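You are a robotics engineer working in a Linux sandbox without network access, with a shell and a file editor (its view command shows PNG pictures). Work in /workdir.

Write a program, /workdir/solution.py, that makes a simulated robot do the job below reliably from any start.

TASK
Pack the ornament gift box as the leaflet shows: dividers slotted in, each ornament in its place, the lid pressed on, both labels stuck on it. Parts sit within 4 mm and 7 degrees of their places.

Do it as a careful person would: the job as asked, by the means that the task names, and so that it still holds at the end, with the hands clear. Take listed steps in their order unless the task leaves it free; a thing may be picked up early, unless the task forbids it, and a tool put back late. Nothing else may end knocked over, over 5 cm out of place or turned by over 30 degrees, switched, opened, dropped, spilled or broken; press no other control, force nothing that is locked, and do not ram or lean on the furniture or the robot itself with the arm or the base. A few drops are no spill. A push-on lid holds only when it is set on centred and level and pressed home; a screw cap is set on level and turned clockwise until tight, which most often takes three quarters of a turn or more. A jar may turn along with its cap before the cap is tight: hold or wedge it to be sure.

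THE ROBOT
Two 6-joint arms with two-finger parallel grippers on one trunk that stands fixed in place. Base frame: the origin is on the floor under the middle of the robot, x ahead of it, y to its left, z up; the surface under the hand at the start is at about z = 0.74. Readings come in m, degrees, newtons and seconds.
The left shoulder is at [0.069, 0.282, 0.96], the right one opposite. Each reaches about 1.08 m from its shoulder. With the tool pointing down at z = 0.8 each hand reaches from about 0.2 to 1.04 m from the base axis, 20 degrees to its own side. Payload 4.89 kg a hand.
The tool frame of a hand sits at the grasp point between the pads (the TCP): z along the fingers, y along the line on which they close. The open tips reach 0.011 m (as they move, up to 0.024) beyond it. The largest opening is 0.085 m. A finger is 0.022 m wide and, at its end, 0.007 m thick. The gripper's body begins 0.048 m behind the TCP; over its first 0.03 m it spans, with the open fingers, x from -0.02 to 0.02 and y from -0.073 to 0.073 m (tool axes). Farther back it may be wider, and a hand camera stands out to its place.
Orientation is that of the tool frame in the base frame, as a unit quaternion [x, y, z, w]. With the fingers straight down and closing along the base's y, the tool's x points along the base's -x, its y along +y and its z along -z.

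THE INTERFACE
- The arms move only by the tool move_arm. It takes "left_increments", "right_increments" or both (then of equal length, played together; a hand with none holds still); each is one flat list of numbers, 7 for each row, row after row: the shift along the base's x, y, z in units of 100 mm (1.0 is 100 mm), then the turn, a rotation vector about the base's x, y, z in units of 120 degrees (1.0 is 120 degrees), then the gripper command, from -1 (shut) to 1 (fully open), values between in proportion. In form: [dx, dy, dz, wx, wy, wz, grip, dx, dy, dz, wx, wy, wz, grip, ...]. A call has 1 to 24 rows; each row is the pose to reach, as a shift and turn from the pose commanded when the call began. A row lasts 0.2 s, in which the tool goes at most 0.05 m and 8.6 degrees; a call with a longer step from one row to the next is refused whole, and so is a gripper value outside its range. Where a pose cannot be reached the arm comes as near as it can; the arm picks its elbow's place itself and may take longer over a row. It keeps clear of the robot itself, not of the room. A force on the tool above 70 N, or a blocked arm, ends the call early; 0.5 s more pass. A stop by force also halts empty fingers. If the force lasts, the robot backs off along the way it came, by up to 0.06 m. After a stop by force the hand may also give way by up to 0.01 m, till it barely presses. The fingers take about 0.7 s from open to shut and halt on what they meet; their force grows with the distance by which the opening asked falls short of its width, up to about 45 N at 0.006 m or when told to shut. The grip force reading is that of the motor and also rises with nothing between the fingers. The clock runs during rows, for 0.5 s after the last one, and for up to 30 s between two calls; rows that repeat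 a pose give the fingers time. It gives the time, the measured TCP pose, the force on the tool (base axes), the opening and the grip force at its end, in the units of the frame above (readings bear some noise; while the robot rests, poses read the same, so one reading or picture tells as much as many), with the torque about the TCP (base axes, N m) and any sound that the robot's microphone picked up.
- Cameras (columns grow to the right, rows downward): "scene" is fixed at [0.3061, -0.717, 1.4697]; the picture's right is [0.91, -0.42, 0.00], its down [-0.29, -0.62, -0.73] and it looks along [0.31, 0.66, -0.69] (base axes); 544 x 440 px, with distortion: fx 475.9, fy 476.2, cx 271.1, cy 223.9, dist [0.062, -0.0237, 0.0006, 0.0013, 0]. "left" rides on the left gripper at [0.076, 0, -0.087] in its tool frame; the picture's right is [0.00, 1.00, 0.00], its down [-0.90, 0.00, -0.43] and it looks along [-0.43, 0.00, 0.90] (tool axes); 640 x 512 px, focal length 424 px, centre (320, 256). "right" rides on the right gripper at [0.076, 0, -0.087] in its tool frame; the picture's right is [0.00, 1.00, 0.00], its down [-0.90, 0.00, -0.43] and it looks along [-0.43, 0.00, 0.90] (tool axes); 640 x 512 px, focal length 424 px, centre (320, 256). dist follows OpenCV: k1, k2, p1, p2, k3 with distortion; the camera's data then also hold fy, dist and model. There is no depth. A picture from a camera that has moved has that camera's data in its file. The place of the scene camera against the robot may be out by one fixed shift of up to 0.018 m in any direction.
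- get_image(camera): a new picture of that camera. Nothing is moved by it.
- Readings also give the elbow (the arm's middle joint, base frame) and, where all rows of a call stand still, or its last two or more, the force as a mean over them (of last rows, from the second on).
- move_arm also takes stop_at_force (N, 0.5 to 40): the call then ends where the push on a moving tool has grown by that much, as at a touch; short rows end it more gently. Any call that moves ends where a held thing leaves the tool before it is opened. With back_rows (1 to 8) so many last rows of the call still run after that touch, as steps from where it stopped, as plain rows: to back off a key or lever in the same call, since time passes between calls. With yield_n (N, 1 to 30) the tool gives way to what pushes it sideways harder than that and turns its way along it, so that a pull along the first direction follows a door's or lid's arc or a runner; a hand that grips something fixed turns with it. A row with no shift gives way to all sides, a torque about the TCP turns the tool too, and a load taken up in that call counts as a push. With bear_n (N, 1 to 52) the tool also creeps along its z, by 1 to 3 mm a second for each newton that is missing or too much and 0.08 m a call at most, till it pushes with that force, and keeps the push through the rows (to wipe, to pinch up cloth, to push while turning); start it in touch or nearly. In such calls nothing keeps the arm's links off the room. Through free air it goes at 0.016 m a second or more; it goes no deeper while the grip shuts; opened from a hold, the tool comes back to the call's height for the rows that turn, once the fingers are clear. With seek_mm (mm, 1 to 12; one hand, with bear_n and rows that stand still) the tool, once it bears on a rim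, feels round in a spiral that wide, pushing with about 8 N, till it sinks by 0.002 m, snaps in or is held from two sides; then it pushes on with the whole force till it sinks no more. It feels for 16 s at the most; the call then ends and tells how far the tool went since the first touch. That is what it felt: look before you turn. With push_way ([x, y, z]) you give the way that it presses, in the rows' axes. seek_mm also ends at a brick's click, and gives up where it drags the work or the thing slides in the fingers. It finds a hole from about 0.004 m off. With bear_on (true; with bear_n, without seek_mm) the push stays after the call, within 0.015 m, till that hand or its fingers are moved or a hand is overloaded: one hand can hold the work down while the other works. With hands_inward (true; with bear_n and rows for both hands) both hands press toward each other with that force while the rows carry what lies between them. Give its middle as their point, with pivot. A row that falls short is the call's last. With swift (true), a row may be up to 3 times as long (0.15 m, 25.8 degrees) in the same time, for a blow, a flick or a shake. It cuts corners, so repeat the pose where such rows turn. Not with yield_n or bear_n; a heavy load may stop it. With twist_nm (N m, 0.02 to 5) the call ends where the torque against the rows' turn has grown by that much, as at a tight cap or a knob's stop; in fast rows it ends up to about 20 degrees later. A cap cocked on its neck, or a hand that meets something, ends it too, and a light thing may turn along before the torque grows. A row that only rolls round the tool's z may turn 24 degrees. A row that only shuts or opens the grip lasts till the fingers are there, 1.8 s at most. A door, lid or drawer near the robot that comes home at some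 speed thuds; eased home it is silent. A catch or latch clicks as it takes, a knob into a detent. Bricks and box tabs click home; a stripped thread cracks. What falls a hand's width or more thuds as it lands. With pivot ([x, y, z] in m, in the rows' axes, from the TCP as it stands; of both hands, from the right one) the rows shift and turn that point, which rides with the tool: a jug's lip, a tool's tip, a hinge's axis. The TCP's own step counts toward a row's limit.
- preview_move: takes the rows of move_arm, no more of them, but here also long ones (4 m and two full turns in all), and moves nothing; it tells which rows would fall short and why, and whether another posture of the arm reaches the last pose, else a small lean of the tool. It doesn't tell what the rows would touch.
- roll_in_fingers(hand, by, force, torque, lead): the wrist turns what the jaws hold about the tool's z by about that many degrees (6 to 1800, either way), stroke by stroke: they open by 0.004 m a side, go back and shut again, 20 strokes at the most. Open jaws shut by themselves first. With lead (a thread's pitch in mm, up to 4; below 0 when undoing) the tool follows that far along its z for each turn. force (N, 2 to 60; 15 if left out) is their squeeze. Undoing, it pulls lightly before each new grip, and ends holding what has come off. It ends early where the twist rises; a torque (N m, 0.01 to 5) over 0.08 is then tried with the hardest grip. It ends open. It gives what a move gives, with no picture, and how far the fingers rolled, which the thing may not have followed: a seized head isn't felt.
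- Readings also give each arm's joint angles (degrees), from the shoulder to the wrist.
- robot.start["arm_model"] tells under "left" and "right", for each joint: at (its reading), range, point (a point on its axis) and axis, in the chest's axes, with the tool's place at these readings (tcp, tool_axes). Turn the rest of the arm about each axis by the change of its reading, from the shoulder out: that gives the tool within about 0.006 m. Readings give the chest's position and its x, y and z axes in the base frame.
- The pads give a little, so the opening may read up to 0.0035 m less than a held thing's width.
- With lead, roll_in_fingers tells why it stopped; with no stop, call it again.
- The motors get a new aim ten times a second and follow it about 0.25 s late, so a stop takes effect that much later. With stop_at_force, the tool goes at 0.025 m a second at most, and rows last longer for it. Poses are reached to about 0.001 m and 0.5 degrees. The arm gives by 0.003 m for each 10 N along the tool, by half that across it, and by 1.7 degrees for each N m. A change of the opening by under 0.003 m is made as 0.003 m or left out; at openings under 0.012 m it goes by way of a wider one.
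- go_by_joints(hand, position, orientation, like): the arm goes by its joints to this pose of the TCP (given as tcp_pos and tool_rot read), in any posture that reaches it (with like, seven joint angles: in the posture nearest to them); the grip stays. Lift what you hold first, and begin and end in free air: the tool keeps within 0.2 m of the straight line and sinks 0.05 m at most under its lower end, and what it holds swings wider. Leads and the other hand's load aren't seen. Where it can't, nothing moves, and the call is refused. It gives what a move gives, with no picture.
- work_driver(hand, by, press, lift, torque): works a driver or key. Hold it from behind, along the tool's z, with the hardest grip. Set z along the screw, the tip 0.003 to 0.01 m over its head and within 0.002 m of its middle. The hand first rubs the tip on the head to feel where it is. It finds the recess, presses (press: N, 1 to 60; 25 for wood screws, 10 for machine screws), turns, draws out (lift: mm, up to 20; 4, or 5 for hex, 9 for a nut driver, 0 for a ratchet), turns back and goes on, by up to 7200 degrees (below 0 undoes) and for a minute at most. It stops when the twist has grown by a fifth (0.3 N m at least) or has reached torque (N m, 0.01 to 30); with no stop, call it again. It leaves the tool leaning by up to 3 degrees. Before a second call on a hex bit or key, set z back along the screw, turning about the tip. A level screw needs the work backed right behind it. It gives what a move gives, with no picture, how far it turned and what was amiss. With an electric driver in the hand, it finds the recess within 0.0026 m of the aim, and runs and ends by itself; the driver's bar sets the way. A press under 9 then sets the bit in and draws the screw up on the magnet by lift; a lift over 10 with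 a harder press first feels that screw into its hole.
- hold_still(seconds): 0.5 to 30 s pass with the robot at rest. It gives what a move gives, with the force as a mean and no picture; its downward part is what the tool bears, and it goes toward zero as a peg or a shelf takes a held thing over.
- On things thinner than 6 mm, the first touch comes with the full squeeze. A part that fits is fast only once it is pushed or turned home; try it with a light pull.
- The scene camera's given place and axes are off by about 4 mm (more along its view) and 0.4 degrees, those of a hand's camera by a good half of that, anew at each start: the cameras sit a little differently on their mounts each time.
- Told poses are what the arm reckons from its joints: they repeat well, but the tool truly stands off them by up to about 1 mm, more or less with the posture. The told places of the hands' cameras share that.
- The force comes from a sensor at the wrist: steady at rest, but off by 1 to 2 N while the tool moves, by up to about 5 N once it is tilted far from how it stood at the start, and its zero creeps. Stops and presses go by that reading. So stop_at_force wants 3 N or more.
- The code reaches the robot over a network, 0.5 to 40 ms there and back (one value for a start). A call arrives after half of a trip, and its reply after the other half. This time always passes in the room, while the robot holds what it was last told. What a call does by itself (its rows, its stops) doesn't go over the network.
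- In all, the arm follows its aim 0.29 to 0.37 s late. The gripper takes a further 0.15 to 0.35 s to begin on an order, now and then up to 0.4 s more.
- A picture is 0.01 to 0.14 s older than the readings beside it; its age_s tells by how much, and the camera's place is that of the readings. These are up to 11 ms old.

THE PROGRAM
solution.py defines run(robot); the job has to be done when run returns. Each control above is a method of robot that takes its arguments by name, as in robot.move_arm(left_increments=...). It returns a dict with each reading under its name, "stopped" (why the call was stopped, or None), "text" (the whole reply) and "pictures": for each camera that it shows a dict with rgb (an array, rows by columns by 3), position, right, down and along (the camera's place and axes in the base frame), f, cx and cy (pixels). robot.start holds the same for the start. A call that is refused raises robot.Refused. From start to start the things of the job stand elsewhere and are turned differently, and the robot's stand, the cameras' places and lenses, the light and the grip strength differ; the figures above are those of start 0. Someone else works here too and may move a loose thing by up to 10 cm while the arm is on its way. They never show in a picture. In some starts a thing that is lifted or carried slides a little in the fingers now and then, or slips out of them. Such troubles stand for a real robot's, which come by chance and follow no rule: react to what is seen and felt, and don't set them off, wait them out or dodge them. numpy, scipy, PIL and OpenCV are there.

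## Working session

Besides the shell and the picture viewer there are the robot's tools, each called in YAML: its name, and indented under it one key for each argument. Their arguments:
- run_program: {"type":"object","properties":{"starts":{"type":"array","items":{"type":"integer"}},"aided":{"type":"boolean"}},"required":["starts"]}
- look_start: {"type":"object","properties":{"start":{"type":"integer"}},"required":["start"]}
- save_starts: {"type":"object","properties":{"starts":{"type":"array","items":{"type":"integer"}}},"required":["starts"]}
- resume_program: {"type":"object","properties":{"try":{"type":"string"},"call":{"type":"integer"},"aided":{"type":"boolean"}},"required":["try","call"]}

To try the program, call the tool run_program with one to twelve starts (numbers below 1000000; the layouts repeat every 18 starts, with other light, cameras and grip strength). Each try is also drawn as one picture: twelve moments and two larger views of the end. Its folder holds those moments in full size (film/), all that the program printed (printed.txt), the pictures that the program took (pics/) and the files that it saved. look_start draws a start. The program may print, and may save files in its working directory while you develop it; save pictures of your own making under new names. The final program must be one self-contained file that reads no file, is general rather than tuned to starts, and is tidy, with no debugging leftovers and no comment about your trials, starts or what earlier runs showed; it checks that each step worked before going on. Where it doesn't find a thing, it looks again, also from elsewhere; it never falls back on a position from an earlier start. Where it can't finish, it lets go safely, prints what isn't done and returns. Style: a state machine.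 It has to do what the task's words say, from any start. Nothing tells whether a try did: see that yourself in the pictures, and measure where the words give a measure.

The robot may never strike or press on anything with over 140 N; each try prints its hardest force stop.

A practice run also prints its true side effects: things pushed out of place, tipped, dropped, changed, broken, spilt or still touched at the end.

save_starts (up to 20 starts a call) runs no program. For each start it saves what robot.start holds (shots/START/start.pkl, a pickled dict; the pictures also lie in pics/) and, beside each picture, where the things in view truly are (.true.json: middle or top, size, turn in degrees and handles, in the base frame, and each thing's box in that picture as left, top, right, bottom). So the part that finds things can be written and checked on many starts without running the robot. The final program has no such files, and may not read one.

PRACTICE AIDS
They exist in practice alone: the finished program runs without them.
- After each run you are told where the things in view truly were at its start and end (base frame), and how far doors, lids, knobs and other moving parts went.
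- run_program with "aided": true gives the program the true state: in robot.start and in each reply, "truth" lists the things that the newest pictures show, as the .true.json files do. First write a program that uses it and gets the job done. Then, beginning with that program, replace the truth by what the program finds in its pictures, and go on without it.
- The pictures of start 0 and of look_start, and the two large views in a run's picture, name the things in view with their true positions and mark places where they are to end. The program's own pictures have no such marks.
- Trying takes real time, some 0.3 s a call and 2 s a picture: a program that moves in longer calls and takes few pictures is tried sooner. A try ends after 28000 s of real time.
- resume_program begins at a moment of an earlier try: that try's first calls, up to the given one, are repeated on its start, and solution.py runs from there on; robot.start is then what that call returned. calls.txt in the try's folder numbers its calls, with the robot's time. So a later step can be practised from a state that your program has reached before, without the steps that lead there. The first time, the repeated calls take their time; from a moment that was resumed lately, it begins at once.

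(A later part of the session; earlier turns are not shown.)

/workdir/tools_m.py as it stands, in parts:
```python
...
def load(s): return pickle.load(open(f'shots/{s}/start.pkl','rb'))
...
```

View /workdir/tmp/m0.png

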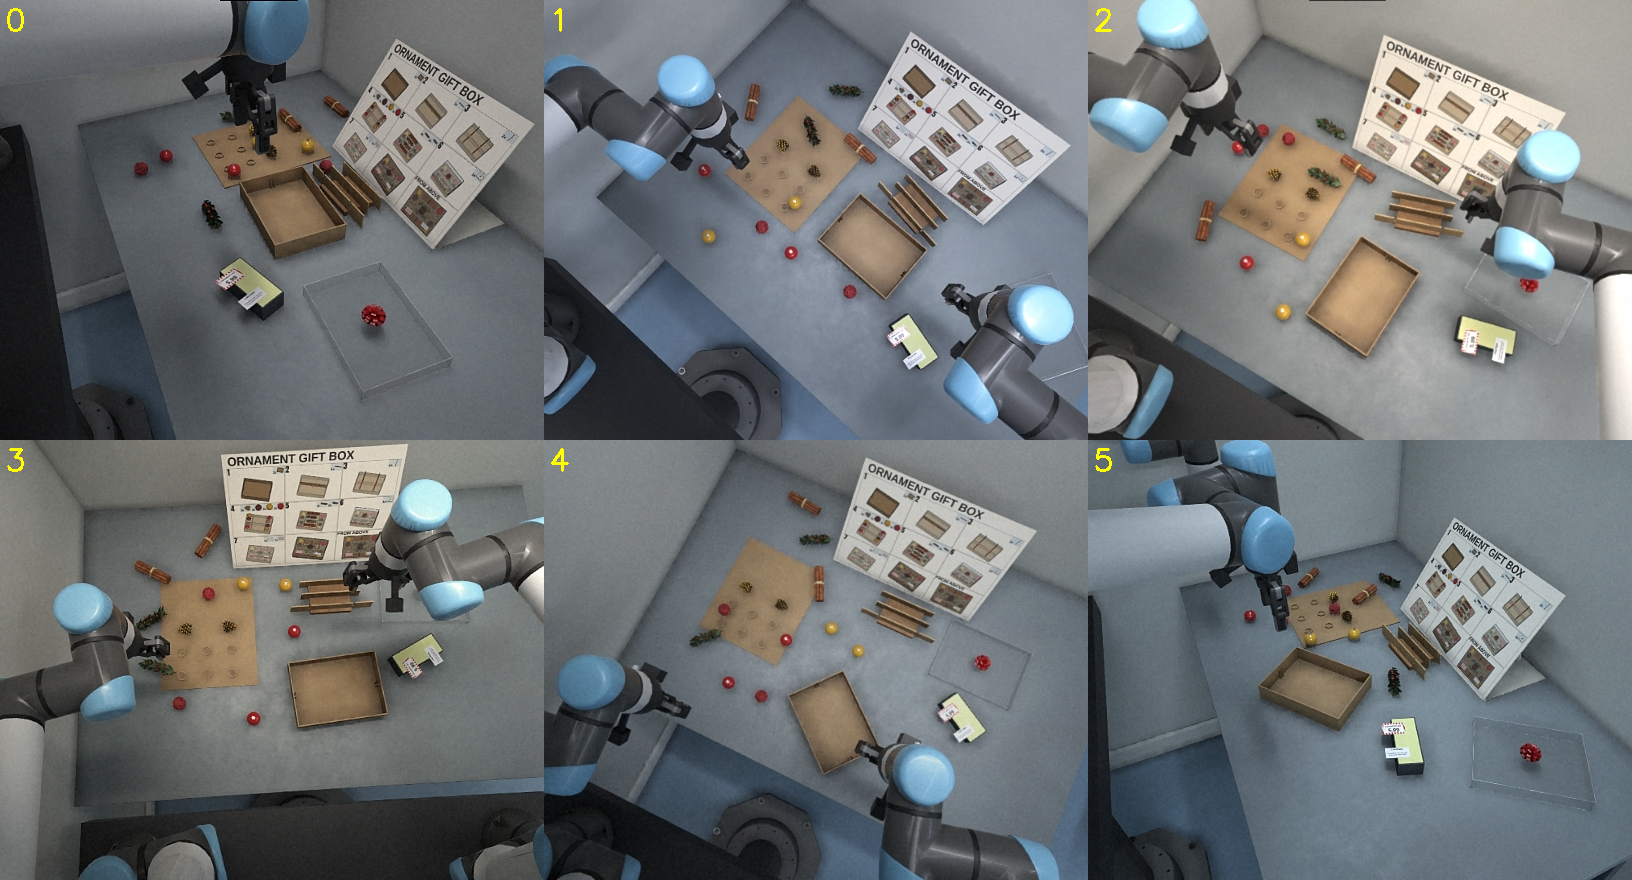

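View /workdir/tmp/m1.png

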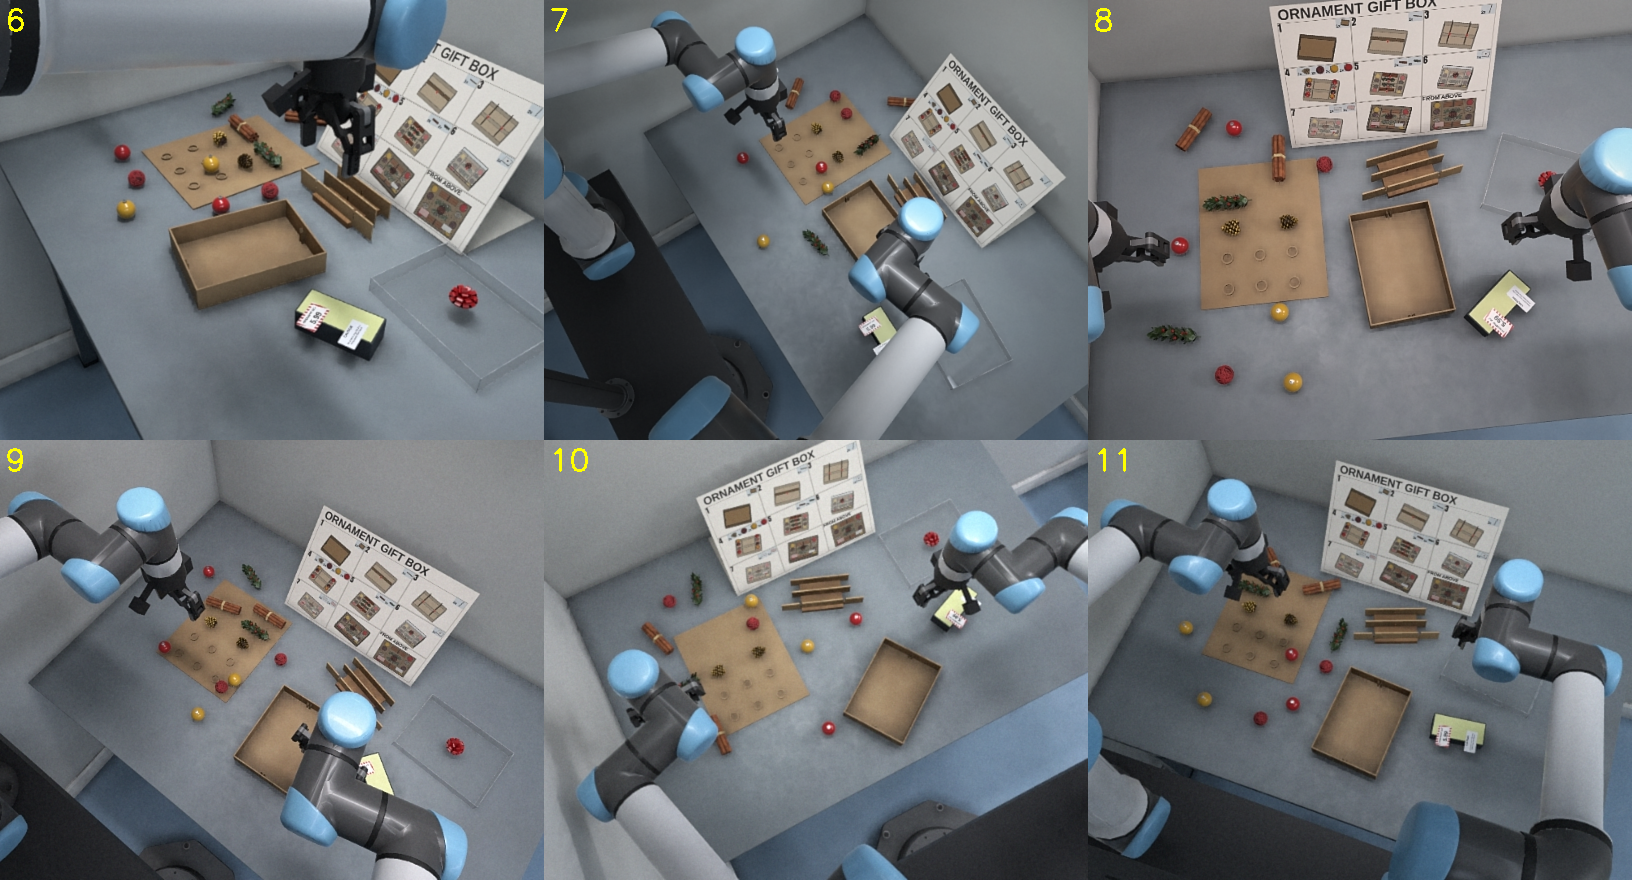

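View /workdir/tmp/m2.png

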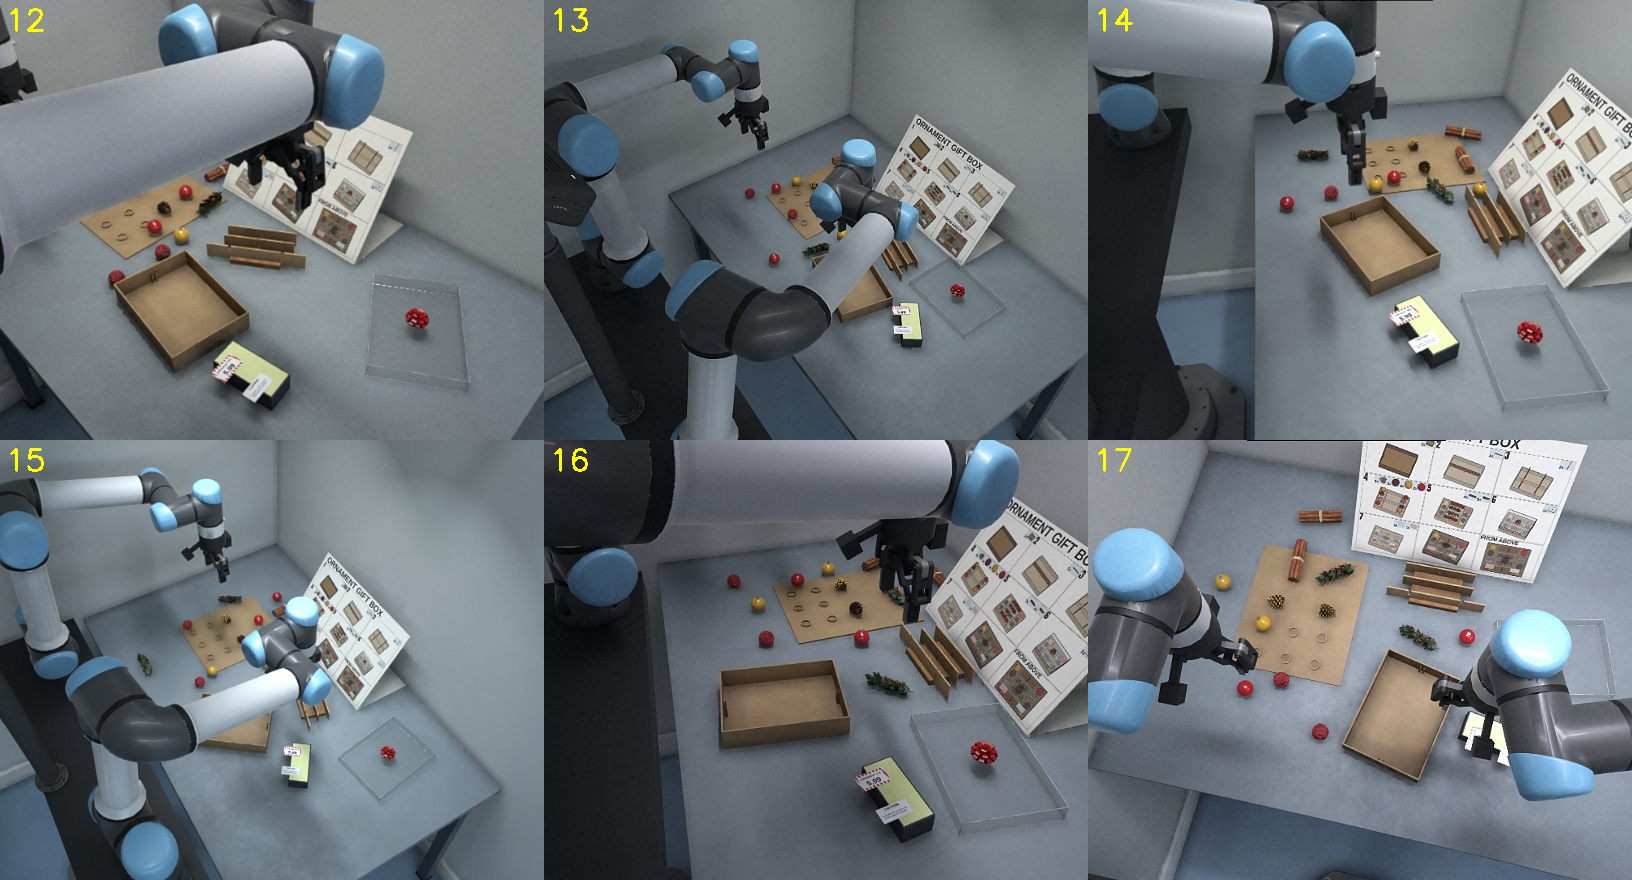

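```bash
cd /workdir; cat > base_lib.py <<'E'
import numpy as np, cv2, pickle, time
from scipy.spatial.transform import Rotation as Rot
R0=np.diag([-1.,1.,-1.])
def Rz(d): return Rot.from_euler('z',d,degrees=True).as_matrix()
def Ry(d): return Rot.from_euler('y',d,degrees=True).as_matrix()
def Rx(d): return Rot.from_euler('x',d,degrees=True).as_matrix()
class H:
    def __init__(s,robot):
        s.r=robot; s.last=robot.start; s.n=0
        s.p={h:np.array(robot.start[h+'_tcp_pos']) for h in ('left','right')}
        s.R={h:Rot.from_quat(robot.start[h+'_tool_rot']).as_matrix() for h in ('left','right')}
        s.g={h:1.0 for h in ('left','right')}
    def sync(s,o):
        s.last=o
        for h in ('left','right'):
            if h+'_tcp_pos' in o:
                s.p[h]=np.array(o[h+'_tcp_pos']); s.R[h]=Rot.from_quat(o[h+'_tool_rot']).as_matrix()
    def go(s,h,p=None,R=None,g=None,step=0.045,hold=1,**kw):
        p=s.p[h] if p is None else np.array(p,float)
        R=s.R[h] if R is None else R
        if g is not None: s.g[h]=g
        while True:
            d=p-s.p[h]; w=Rot.from_matrix(R@s.R[h].T).as_rotvec(degrees=True)
            n=int(max(np.ceil(np.linalg.norm(d)/step),np.ceil(np.linalg.norm(w)/8.),1))
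            m=min(n,24-hold)
            rows=[]
            for i in list(range(1,m+1))+[m]*hold:
                rows+=list(d*i/n*10)+list(w*i/n/120)+[s.g[h]]
            o=s.r.move_arm(**{h+'_increments':[float(v) for v in rows]},**kw)
            s.sync(o)
            if o['stopped']: print('STOP',o['stopped'])
            if m==n or o['stopped']: return o
    def pic(s,c,name=None):
        o=s.r.get_image(camera=c)
        P=o['pictures'][c]
        s.n+=1
        pickle.dump(dict(P=P,truth=o.get('truth'),p=dict(s.p),R=dict(s.R)),open(f'pic_{name or s.n}.pkl','wb'))
        return P
def look_R(yaw=0,pitch=25.5):
    # pitch 25.5: camera looks straight down
    return Rz(yaw)@Ry(pitch)@R0
def cam_to_tcp(c,R): return np.array(c)-R@np.array([0.076,0,-0.087])
E
cat > solution.py <<'E'
import sys; sys.path.insert(0,'/workdir')
from base_lib import *
def run(robot):
    print(robot.start.get('truth'))
    print([m for m in dir(robot) if not m.startswith('_')])
    a=H(robot)
    o=a.go('right',[0.55,-0.12,1.1]); print(o['text']); print(o.keys(), o['pictures'].keys())
    R=look_R(0,-15)
    for i,c in enumerate([[0.66,0.0,1.15],[0.76,0.07,1.1],[0.76,-0.07,1.1],[0.74,0.07,1.0],[0.74,-0.07,1.0]]):
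        o=a.go('right',cam_to_tcp(c,R),R); print(a.p['right'])
        a.pic('right',f'leaf{i}')
    o=a.go('right',[0.6,-0.1,1.05])
    R=look_R(0)
    for i,c in enumerate([[0.67,-0.02,1.02],[0.8,-0.02,1.0],[0.5,-0.2,1.0],[0.66,-0.33,1.05]]):
        o=a.go('right',cam_to_tcp(c,R),R); print(a.p['right'])
        a.pic('right',f'top{i}')
    o=robot.get_image(camera='scene'); print(o.keys()); print(o['text']); print(o.get('truth'))
E
```

```text
(no output)
```

run_program:
  starts: [0]
  aided: true

```text
start 0: the program ran to its end; ended at 20 s after 21 calls; force stops 0; side effects: none; picture: runs/003_start0/film.png
truly, at the start (base frame, m): large kraft tray middle [0.674, -0.017, 0.762], turned -93.0 degrees; long divider middle [0.795, -0.017, 0.764], turned -89.0 degrees; short divider middle [0.829, -0.016, 0.764], turned -89.0 degrees; short divider middle [0.863, -0.015, 0.764], turned -89.0 degrees; red bauble middle [0.613, 0.172, 0.764], turned 70.0 degrees; red bauble middle [0.479, 0.311, 0.76], turned 46.0 degrees; gold bauble middle [0.717, 0.26, 0.764], turned -2.0 degrees; gold bauble middle [0.827, 0.187, 0.764], turned -169.0 degrees; red yarn ball middle [0.83, 0.093, 0.756], turned 101.0 degrees; red yarn ball middle [0.407, 0.286, 0.756], turned -175.0 degrees; gilded pine cone middle [0.731, 0.325, 0.759], turned -180.0 degrees; gilded pine cone middle [0.732, 0.205, 0.759], turned 0.0 degrees; berry sprig middle [0.717, 0.413, 0.757], turned 57.0 degrees; cinnamon bundle middle [0.845, 0.329, 0.756], turned -90.0 degrees; berry sprig middle [0.509, 0.053, 0.754], turned 179.0 degrees; cinnamon bundle middle [1.006, 0.342, 0.752], turned -86.0 degrees
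truly, at the end (base frame, m): large kraft tray middle [0.674, -0.017, 0.762], turned -93.0 degrees; long divider middle [0.795, -0.017, 0.764], turned -89.0 degrees; short divider middle [0.829, -0.016, 0.764], turned -89.0 degrees; short divider middle [0.863, -0.015, 0.764], turned -89.0 degrees; red bauble middle [0.613, 0.172, 0.764], turned 70.0 degrees; red bauble middle [0.479, 0.311, 0.76], turned 46.0 degrees; gold bauble middle [0.717, 0.26, 0.764], turned -2.0 degrees; gold bauble middle [0.827, 0.187, 0.764], turned -169.0 degrees; red yarn ball middle [0.407, 0.286, 0.756], turned -175.0 degrees; gilded pine cone middle [0.731, 0.325, 0.759], turned -180.0 degrees; gilded pine cone middle [0.732, 0.205, 0.759], turned 0.0 degrees; berry sprig middle [0.717, 0.413, 0.757], turned 57.0 degrees; cinnamon bundle middle [0.845, 0.329, 0.756], turned -90.0 degrees; berry sprig middle [0.509, 0.053, 0.754], turned 179.0 degrees; cinnamon bundle middle [1.006, 0.342, 0.752], turned -86.0 degrees; striped price label middle [0.473, -0.164, 0.78], turned 19.0 degrees
.9353]
[ 0.7009 -0.0202  0.9087]
[ 0.7558 -0.0201  0.8999]
[ 0.5302 -0.2005  0.8887]
[ 0.6914 -0.33    0.9388]
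dict_keys(['stopped', 'text', 'taken', 'truth', 'pictures'])
taken
[{'name': 'large kraft tray', 'centre': [0.674, -0.017, 0.762], 'size': [0.224, 0.164, 0.044], 'yaw': -93.0, 'tilt': 0, 'foot_top_z': [0.74, 0.784]}, {'name': 'long divider', 'centre': [0.795, -0.017, 0.764], 'size': [0.216, 0.003, 0.036], 'yaw': -89.0, 'tilt': 0, 'foot_top_z': [0.746, 0.782]}, {'name': 'short divider', 'centre': [0.829, -0.016, 0.764], 'size': [0.156, 0.003, 0.036], 'yaw': -89.0, 'tilt': 0, 'foot_top_z': [0.746, 0.782]}, {'name': 'short divider', 'centre': [0.863, -0.015, 0.764], 'size': [0.156, 0.003, 0.036], 'yaw': -89.0, 'tilt': 0, 'foot_top_z': [0.746, 0.782]}, {'name': 'red bauble', 'centre': [0.613, 0.172, 0.764], 'size': [0.035, 0.035, 0.04], 'yaw': 70.0, 'tilt': 0, 'foot_top_z': [0.744, 0.784]}, {'name': 'red bauble', 'centre': [0.479, 0.311, 0.76], 'size': [0.035, 0.035, 0.04], 'yaw': 46.0, 'tilt': 0, 'foot_top_z': [0.74, 0.78]}, {'name': 'gold bauble', 'centre': [0.717, 0.26, 0.764], 'size': [0.035, 0.035, 0.04], 'yaw': -2.0, 'tilt': 0, 'foot_top_z': [0.744, 0.784]}, {'name': 'gold bauble', 'centre': [0.827, 0.187, 0.764], 'size': [0.035, 0.035, 0.04], 'yaw': -169.0, 'tilt': 0, 'foot_top_z': [0.744, 0.784]}, {'name': 'red yarn ball', 'centre': [0.407, 0.286, 0.756], 'size': [0.034, 0.034, 0.034], 'yaw': -175.0, 'tilt': 16, 'foot_top_z': [0.733, 0.779]}, {'name': 'gilded pine cone', 'centre': [0.731, 0.325, 0.759], 'size': [0.032, 0.032, 0.038], 'yaw': -180.0, 'tilt': 90, 'foot_top_z': [0.738, 0.78]}, {'name': 'gilded pine cone', 'centre': [0.732, 0.205, 0.759], 'size': [0.032, 0.032, 0.038], 'yaw': 0.0, 'tilt': 90, 'foot_top_z': [0.738, 0.78]}, {'name': 'berry sprig', 'centre': [0.717, 0.413, 0.757], 'size': [0.032, 0.102, 0.029], 'yaw': 57.0, 'tilt': 4, 'foot_top_z': [0.739, 0.774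]}, {'name': 'cinnamon bundle', 'centre': [0.845, 0.329, 0.756], 'size': [0.1, 0.028, 0.024], 'yaw': -90.0, 'tilt': 0, 'foot_top_z': [0.744, 0.768]}, {'name': 'berry sprig', 'centre': [0.509, 0.053, 0.754], 'size': [0.032, 0.102, 0.029], 'yaw': 179.0, 'tilt': 0, 'foot_top_z': [0.74, 0.769]}, {'name': 'cinnamon bundle', 'centre': [1.006, 0.342, 0.752], 'size': [0.1, 0.028, 0.024], 'yaw': -86.0, 'tilt': 0, 'foot_top_z': [0.74, 0.764]}, {'name': 'striped price label', 'centre': [0.473, -0.164, 0.78], 'size': [0.05, 0.03, 0.0], 'yaw': 19.0, 'tilt': 0, 'foot_top_z': [0.78, 0.781]}]
```

```bash
cd /workdir; ls -R runs/003_start0; cat runs/003_start0/calls.txt | cut -c1-200; cut -c1-900 runs/003_start0/printed.txt | head -50
```

```text
runs/003_start0:
calls.txt
film
film.png
pic_leaf0.pkl
pic_leaf1.pkl
pic_leaf2.pkl
pic_leaf3.pkl
pic_leaf4.pkl
pic_top0.pkl
pic_top1.pkl
pic_top2.pkl
pic_top3.pkl
pics
printed.txt
solution.py

runs/003_start0/film:
00_0s.png
01_0s.png
02_6s.png
03_6s.png
04_12s.png
05_12s.png
06_18s.png
07_18s.png
08_20s.png
09_20s.png
10_20s.png
11_20s.png

runs/003_start0/pics:
000_left.json
000_left.png
000_right.json
000_right.png
000_scene.json
000_scene.png
003_right.json
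003_right.png
005_right.json
005_right.png
008_right.json
008_right.png
010_right.json
010_right.png
012_right.json
012_right.png
016_right.json
016_right.png
018_right.json
018_right.png
021_right.json
021_right.png
023_right.json
023_right.png
024_scene.json
024_scene.png
1 1.1 s move_arm
2 3.1 s move_arm
3 3.2 s get_image
4 4.8 s move_arm
5 4.8 s get_image
6 6.5 s move_arm
7 6.5 s get_image
8 8.3 s move_arm
9 8.3 s get_image
10 10.0 s move_arm
11 10.0 s get_image
12 12.1 s move_arm
13 14.2 s move_arm
14 14.2 s get_image
15 15.4 s move_arm
16 15.5 s get_image
17 18.0 s move_arm
18 18.0 s get_image
19 19.9 s move_arm
20 19.9 s get_image
21 19.9 s get_image
[{'name': 'large kraft tray', 'centre': [0.674, -0.017, 0.762], 'size': [0.224, 0.164, 0.044], 'yaw': -93.0, 'tilt': 0, 'foot_top_z': [0.74, 0.784]}, {'name': 'long divider', 'centre': [0.795, -0.017, 0.764], 'size': [0.216, 0.003, 0.036], 'yaw': -89.0, 'tilt': 0, 'foot_top_z': [0.746, 0.782]}, {'name': 'short divider', 'centre': [0.829, -0.016, 0.764], 'size': [0.156, 0.003, 0.036], 'yaw': -89.0, 'tilt': 0, 'foot_top_z': [0.746, 0.782]}, {'name': 'short divider', 'centre': [0.863, -0.015, 0.764], 'size': [0.156, 0.003, 0.036], 'yaw': -89.0, 'tilt': 0, 'foot_top_z': [0.746, 0.782]}, {'name': 'red bauble', 'centre': [0.613, 0.172, 0.764], 'size': [0.035, 0.035, 0.04], 'yaw': 70.0, 'tilt': 0, 'foot_top_z': [0.744, 0.784]}, {'name': 'red bauble', 'centre': [0.479, 0.311, 0.76], 'size': [0.035, 0.035, 0.04], 'yaw': 46.0, 'tilt': 0, 'foot_top_z': [0.74, 0.78]}, {'name': 'gold bauble', 'centre
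['Refused', 'start']
time: 1.1
left_tcp_pos: [0.5137, 0.3131, 1.0309]
left_tool_rot: [0.001, 1.0, 0.0, 0.0]
left_ft_force: [-0.2, 0.1, -0.1]
left_wrist_torque: [-0.01, -0.03, 0.0]
left_gripper_width: 0.0853
left_grip_force: 0.1
left_joint angles: [-3.5, -4.0, 0.0, 110.4, 106.4, 90.0, -3.5]
left_elbow: [0.0311, 0.411, 1.3841]
right_tcp_pos: [0.5498, -0.12, 1.1]
right_tool_rot: [0.001, 1.0, 0.0, 0.001]
right_ft_force: [0.3, -0.5, -0.3]
right_wrist_torque: [0.09, 0.05, 0.0]
right_gripper_width: 0.0853
right_grip_force: 0.0
right_joint angles: [18.0, 9.2, 0.0, 86.3, 95.6, 90.0, 18.1]
right_elbow: [0.1219, -0.392, 1.3802]
right joints allow a turn about the tool's z of: [150.0, -190.0]
chest position: [0.0, -0.0001, 0.96]
chest axes: [[1.0, 0.0, 0.0], [0.0, 1.0, 0.0], [0.0, 0.0, 1.0]]
dict_keys(['stopped', 'text', 'time', 'left_tcp_pos', 'left_tool_rot', 'left_ft_force', 'left_wrist_torque', 'left_gripper_width', 'left_grip_force', 'left_joint angles', 'left_elbow', 'right_tcp_pos', 'right_tool_rot', 'right_ft_force', 'right_wrist_torque', 'right_gripper_width', 'right_grip_force', 'right_joint angles', 'right_elbow', "right joints allow a turn about the tool's z of", 'chest position', 'chest axes', 'truth', 'pictures']) dict_keys([])
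[7.5570e-01 1.0000e-04 1.0852e+00]
[0.8485 0.0649 1.0384]
[ 0.8564 -0.0696  1.036 ]
[0.8354 0.0701 0.9354]
[ 0.8364 -0.0705  0.9353]
[ 0.7009 -0.0202  0.9087]
[ 0.7558 -0.0201  0.8999]
[ 0.5302 -0.2005  0.8887]
[ 0.6914 -0.33    0.9388]
dict_keys(['stopped', 'text', 'taken', 'truth', 'pictures'])
taken
[{'name': 'large kraft tray', 'centre': [0.674, -0.017, 0.762], 'size': [0.224, 0.164, 0.044], 'yaw': -93.0, 'tilt': 0, 'foot_top_z': [0.74, 0.784]}, {'name': 'long divider', 'centre': [0.795, -0.017, 0.764], 'size': [0.216, 0.003, 0.036], 'yaw': -89.0, 'tilt': 0, 'foot_top_z': [0.746, 0.782]}, {'name': 'short divider', 'centre': [0.829, -0.016, 0.764], 'size': [0.156, 0.003, 0.036], 'yaw': -89.0, 'tilt': 0, 'foot_top_z': [0.746, 0.782]}, {'name': 'short divider', 'centre': [0.863, -0.015, 0.764], 'size': [0.156, 0.003, 0.036], 'yaw': -89.0, 'tilt': 0, 'foot_top_z': [0.746, 0.782]}, {'name': 'red bauble', 'centre': [0.613, 0.172, 0.764], 'size': [0.035, 0.035, 0.04], 'yaw': 70.0, 'tilt': 0, 'foot_top_z': [0.744, 0.784]}, {'name': 'red bauble', 'centre': [0.479, 0.311, 0.76], 'size': [0.035, 0.035, 0.04], 'yaw': 46.0, 'tilt': 0, 'foot_top_z': [0.74, 0.78]}, {'name': 'gold bauble', 'centre
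```

View /workdir/runs/003_start0/film.png

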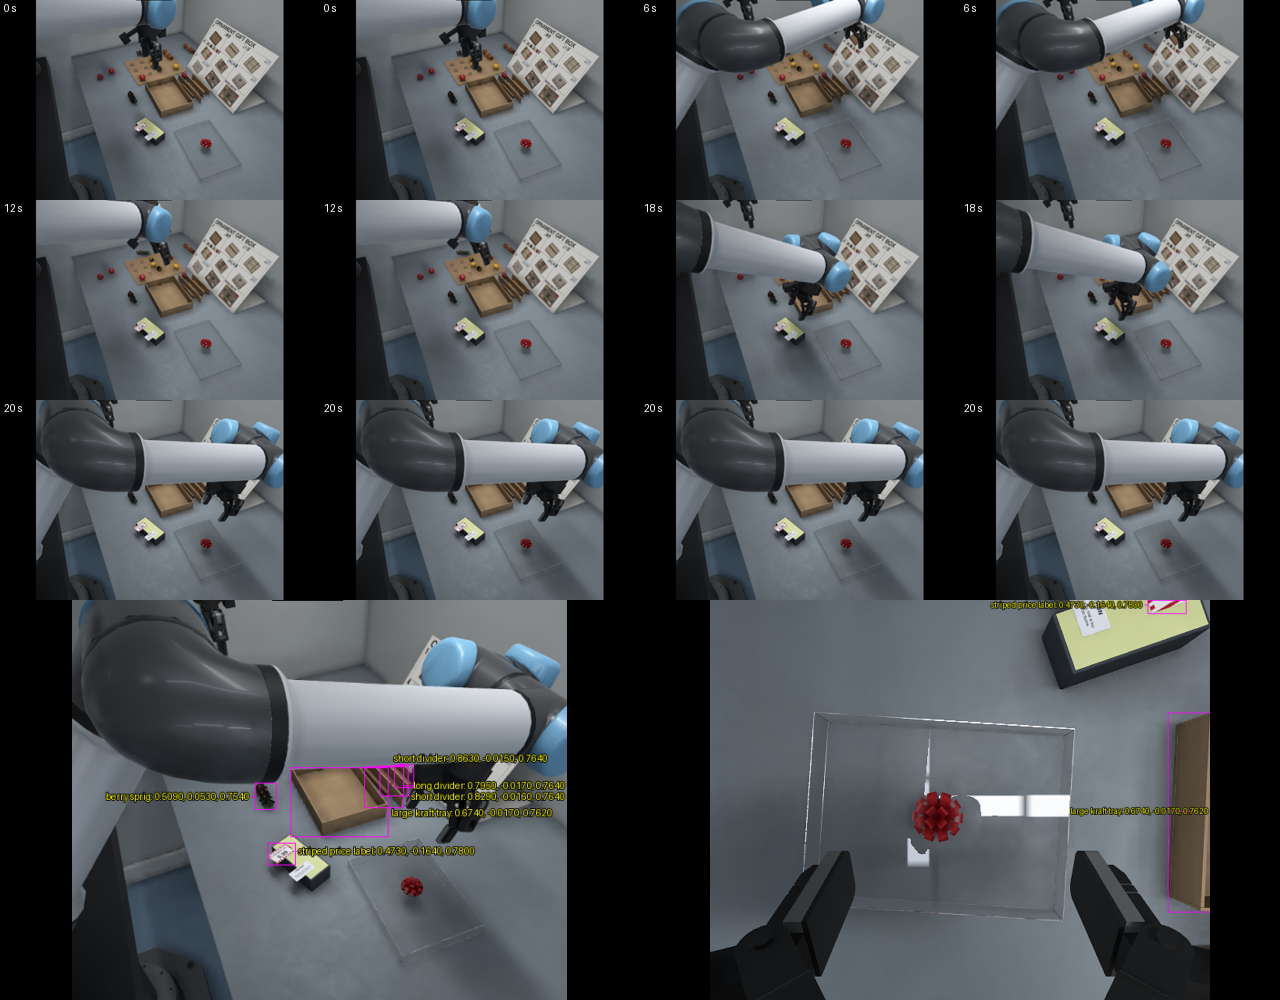

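```bash
cd /workdir; python3 -c "
import pickle,cv2,numpy as np
d='runs/003_start0/'
L=[pickle.load(open(d+f'pic_leaf{i}.pkl','rb'))['P']['rgb'][::-1,::-1,::-1] for i in range(5)]
cv2.imwrite('tmp/a.png',np.vstack([np.hstack(L[1:3]),np.hstack(L[3:5])]))
cv2.imwrite('tmp/b.png',cv2.resize(L[0],None,fx=2,fy=2,interpolation=cv2.INTER_CUBIC))
L=[pickle.load(open(d+f'pic_top{i}.pkl','rb'))['P']['rgb'][::-1,::-1,::-1] for i in range(4)]
cv2.imwrite('tmp/c.png',np.vstack([np.hstack(L[0:2]),np.hstack(L[2:4])]))
"
```

```text
(no output)
```

View /workdir/tmp/a.png

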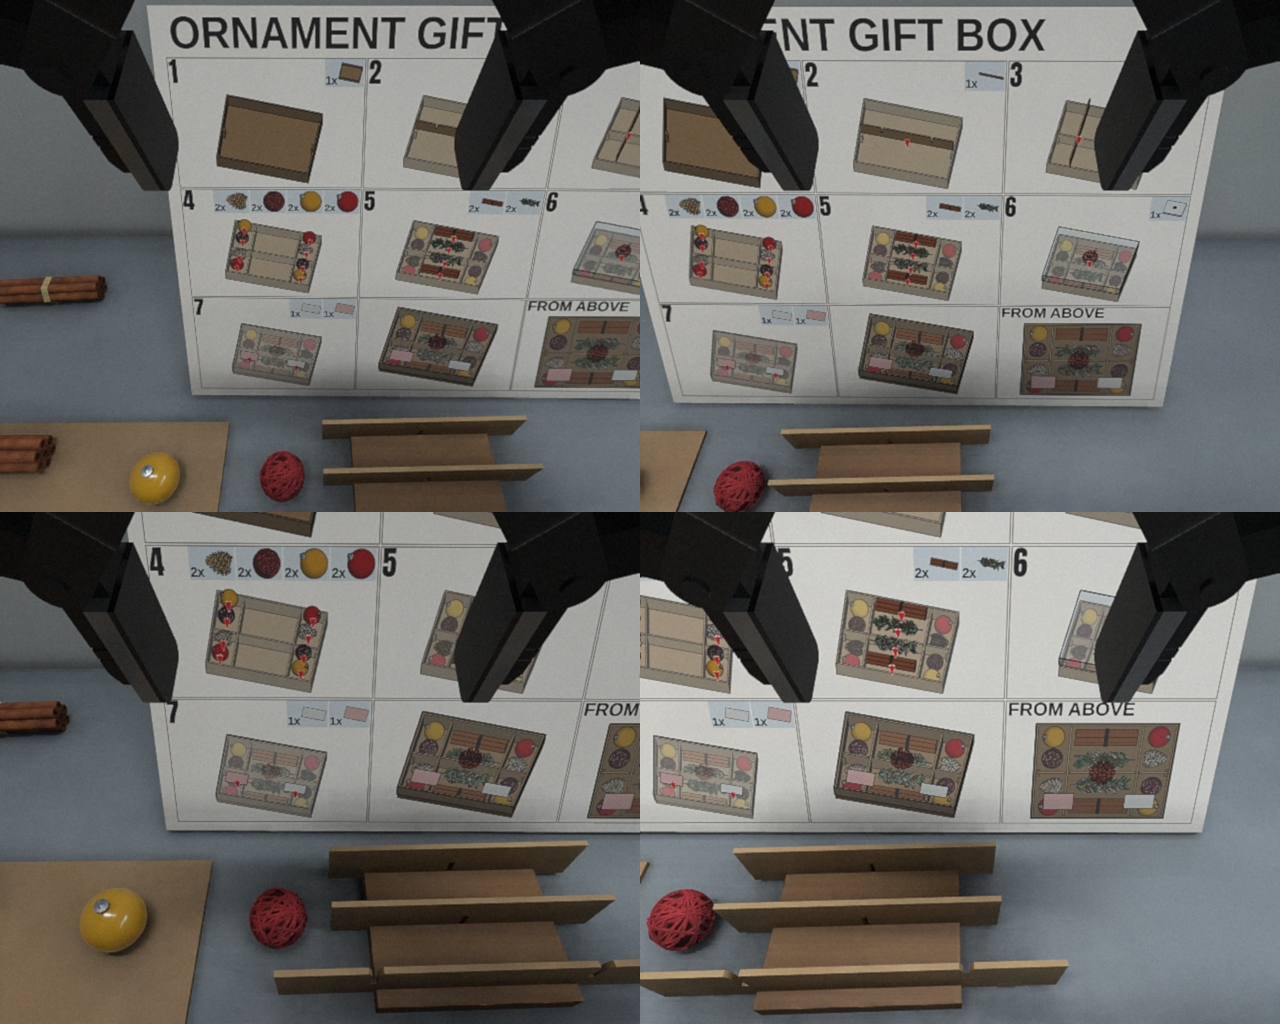

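View /workdir/tmp/c.png

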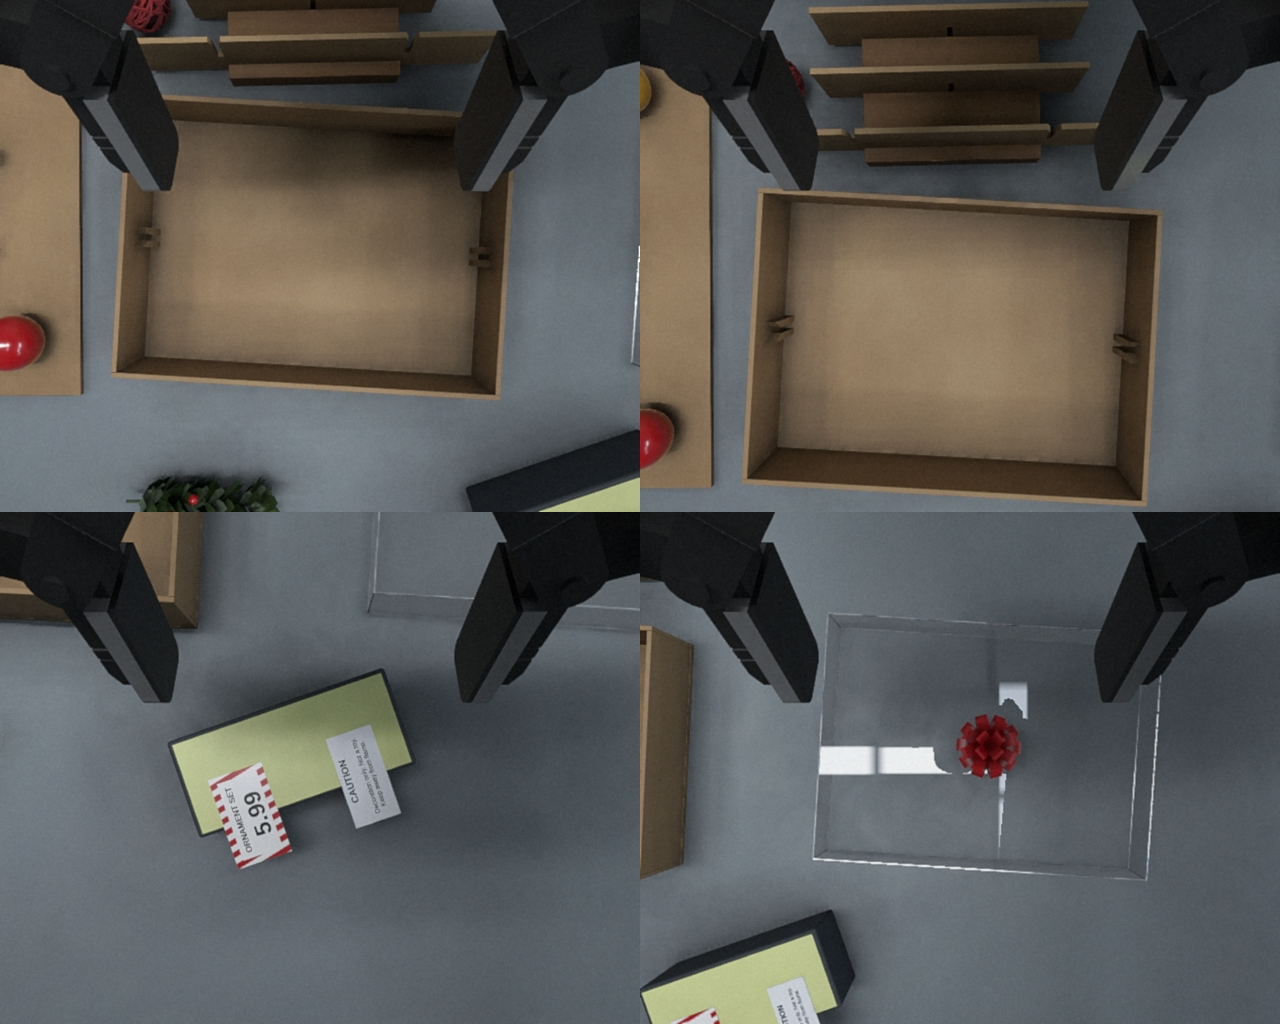

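```bash
cd /workdir; cat > geo.py <<'E'
import numpy as np, cv2, pickle
def ray(P,u,v):
    d=P['along']+P['right']*(u-P['cx'])/P['f']+P['down']*(v-P['cy'])/P['f']
    return d/np.linalg.norm(d)
def tri(obs):
    A=np.zeros((3,3));b=np.zeros(3)
    for P,u,v in obs:
        d=ray(P,u,v);M=np.eye(3)-np.outer(d,d);A+=M;b+=M@P['position']
    return np.linalg.solve(A,b)
def proj(P,X):
    X=np.asarray(X)-P['position']
    z=X@P['along']
    return np.stack([P['cx']+P['f']*(X@P['right'])/z,P['cy']+P['f']*(X@P['down'])/z],-1)
def onz(P,u,v,z):
    d=ray(P,u,v);return P['position']+d*(z-P['position'][2])/d[2]
def rect(P,o,ex,ey,w,h,res):
    U,V=np.meshgrid(np.arange(w)*res,np.arange(h)*res)
    X=o+U[...,None]*ex+V[...,None]*ey
    m=proj(P,X).astype(np.float32)
    return cv2.remap(P['rgb'],m[...,0],m[...,1],cv2.INTER_CUBIC)
def lp(f): return pickle.load(open(f,'rb'))['P']
E
python3 -c "
from geo import *
d='runs/003_start0/'
L=[lp(d+f'pic_leaf{i}.pkl') for i in range(5)]
f=lambda i,u,v:(L[i],639-u,511-v)
print(tri([f(1,192,394),f(2,673-640,403),f(3,167,829-512)]))
print(tri([f(2,1162-640,406),f(4,1200-640,831-512)]))
print(tri([f(1,366,61),f(2,805-640,61)]))
print(tri([f(1,361,190),f(2,817-640,193),f(3,377,547-512)]))
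"
```

```text
[0.90088823 0.1772118  0.74301498]
[ 0.89958561 -0.24049062  0.74045824]
[1.04181575 0.0345947  0.96965986]
[0.99531489 0.03580139 0.89508916]
```

```bash
cd /workdir; cat > solution.py <<'E'
import sys; sys.path.insert(0,'/workdir')
from base_lib import *
def run(robot):
    a=H(robot)
    o=a.go('right',[0.55,-0.12,1.1])
    R=look_R(0,25.5-58.3)
    e=np.array([np.cos(np.radians(58.3)),0,np.sin(np.radians(58.3))]); n=np.array([-e[2],0,e[0]])
    k=0
    for s,ys in ((0.04,(-0.168,-0.032,0.104)),(0.125,(0.104,-0.032,-0.168)),(0.215,(-0.168,-0.032))):
        for y in ys:
            c=np.array([0.9,y,0.741])+e*(s+0.0)+n*0.15
            o=a.go('right',cam_to_tcp(c,R),R); print(a.p['right'])
            a.pic('right',f'leaf{k}'); k+=1
E
```

```text
(no output)
```

run_program:
  starts: [0]

```text
start 0: the program ran to its end; ended at 15 s after 17 calls; force stops 0; side effects: none; picture: runs/004_start0/film.png
truly, at the start (base frame, m): large kraft tray middle [0.674, -0.017, 0.762], turned -93.0 degrees; long divider middle [0.795, -0.017, 0.764], turned -89.0 degrees; short divider middle [0.829, -0.016, 0.764], turned -89.0 degrees; short divider middle [0.863, -0.015, 0.764], turned -89.0 degrees; red bauble middle [0.613, 0.172, 0.764], turned 70.0 degrees; red bauble middle [0.479, 0.311, 0.76], turned 46.0 degrees; gold bauble middle [0.717, 0.26, 0.764], turned -2.0 degrees; gold bauble middle [0.827, 0.187, 0.764], turned -169.0 degrees; red yarn ball middle [0.83, 0.093, 0.756], turned 101.0 degrees; red yarn ball middle [0.407, 0.286, 0.756], turned -175.0 degrees; gilded pine cone middle [0.731, 0.325, 0.759], turned -180.0 degrees; gilded pine cone middle [0.732, 0.205, 0.759], turned 0.0 degrees; berry sprig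 middle [0.717, 0.413, 0.757], turned 57.0 degrees; cinnamon bundle middle [0.845, 0.329, 0.756], turned -90.0 degrees; berry sprig middle [0.509, 0.053, 0.754], turned 179.0 degrees; cinnamon bundle middle [1.006, 0.342, 0.752], turned -86.0 degrees
truly, at the end (base frame, m): large kraft tray middle [0.674, -0.017, 0.762], turned -93.0 degrees; long divider middle [0.795, -0.017, 0.764], turned -89.0 degrees; short divider middle [0.829, -0.016, 0.764], turned -89.0 degrees; short divider middle [0.863, -0.015, 0.764], turned -89.0 degrees; red bauble middle [0.613, 0.172, 0.764], turned 70.0 degrees; red bauble middle [0.479, 0.311, 0.76], turned 46.0 degrees; gold bauble middle [0.717, 0.26, 0.764], turned -2.0 degrees; gold bauble middle [0.827, 0.187, 0.764], turned -169.0 degrees; red yarn ball middle [0.407, 0.286, 0.756], turned -175.0 degrees; gilded pine cone middle [0.731, 0.325, 0.759], turned -180.0 degrees; gilded pine cone middle [0.732, 0.205, 0.759], turned 0.0 degrees; berry sprig middle [0.717, 0.413, 0.757], turned 57.0 degrees; cinnamon bundle middle [0.845, 0.329, 0.756], turned -90.0 degrees; berry sprig middle [0.509, 0.053, 0.754], turned 179.0 degrees; cinnamon bundle middle [1.006, 0.342, 0.752], turned -86.0 degrees; striped price label middle [0.473, -0.164, 0.78], turned 19.0 degrees
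[ 0.9046 -0.1681  0.8219]
[ 0.9042 -0.0312  0.8218]
[0.9043 0.1032 0.822 ]
[0.9364 0.1026 0.8753]
[ 0.9492 -0.0313  0.8953]
[ 0.949  -0.1684  0.894 ]
[ 0.9963 -0.168   0.9707]
[ 0.9967 -0.0315  0.9702]
```

```bash
cd /workdir; python3 -c "
from geo import *
d='runs/004_start0/'
L=[lp(d+f'pic_leaf{i}.pkl') for i in range(8)]
e=np.array([np.cos(np.radians(58.3)),0,np.sin(np.radians(58.3))])
def pan(k,s,y): return rect(L[k],np.array([0.9,y+0.075,0.741])+e*(s+0.052),np.array([0,-1.,0]),-e,750,520,0.0002)[:,:,::-1]
br=lambda x:np.clip(x*1.5,0,255).astype(np.uint8)
cv2.imwrite('tmp/a.png',br(rect(L[0],np.array([0.9,-0.168+0.07,0.741])+e*(0.098),np.array([0,-1.,0]),-e,1400,980,0.0001)[:,:,::-1]))
cv2.imwrite('tmp/b.png',br(np.vstack([np.hstack([pan(3,0.135,0.104),pan(4,0.135,-0.032)]),np.hstack([pan(2,0.048,0.104),pan(1,0.048,-0.032)])])))
cv2.imwrite('tmp/c.png',br(np.vstack([np.hstack([pan(7,0.225,-0.032),pan(6,0.225,-0.168)]),np.hstack([pan(5,0.135,-0.168),pan(5,0.135,-0.168)])])))
"
```

```text
(no output)
```

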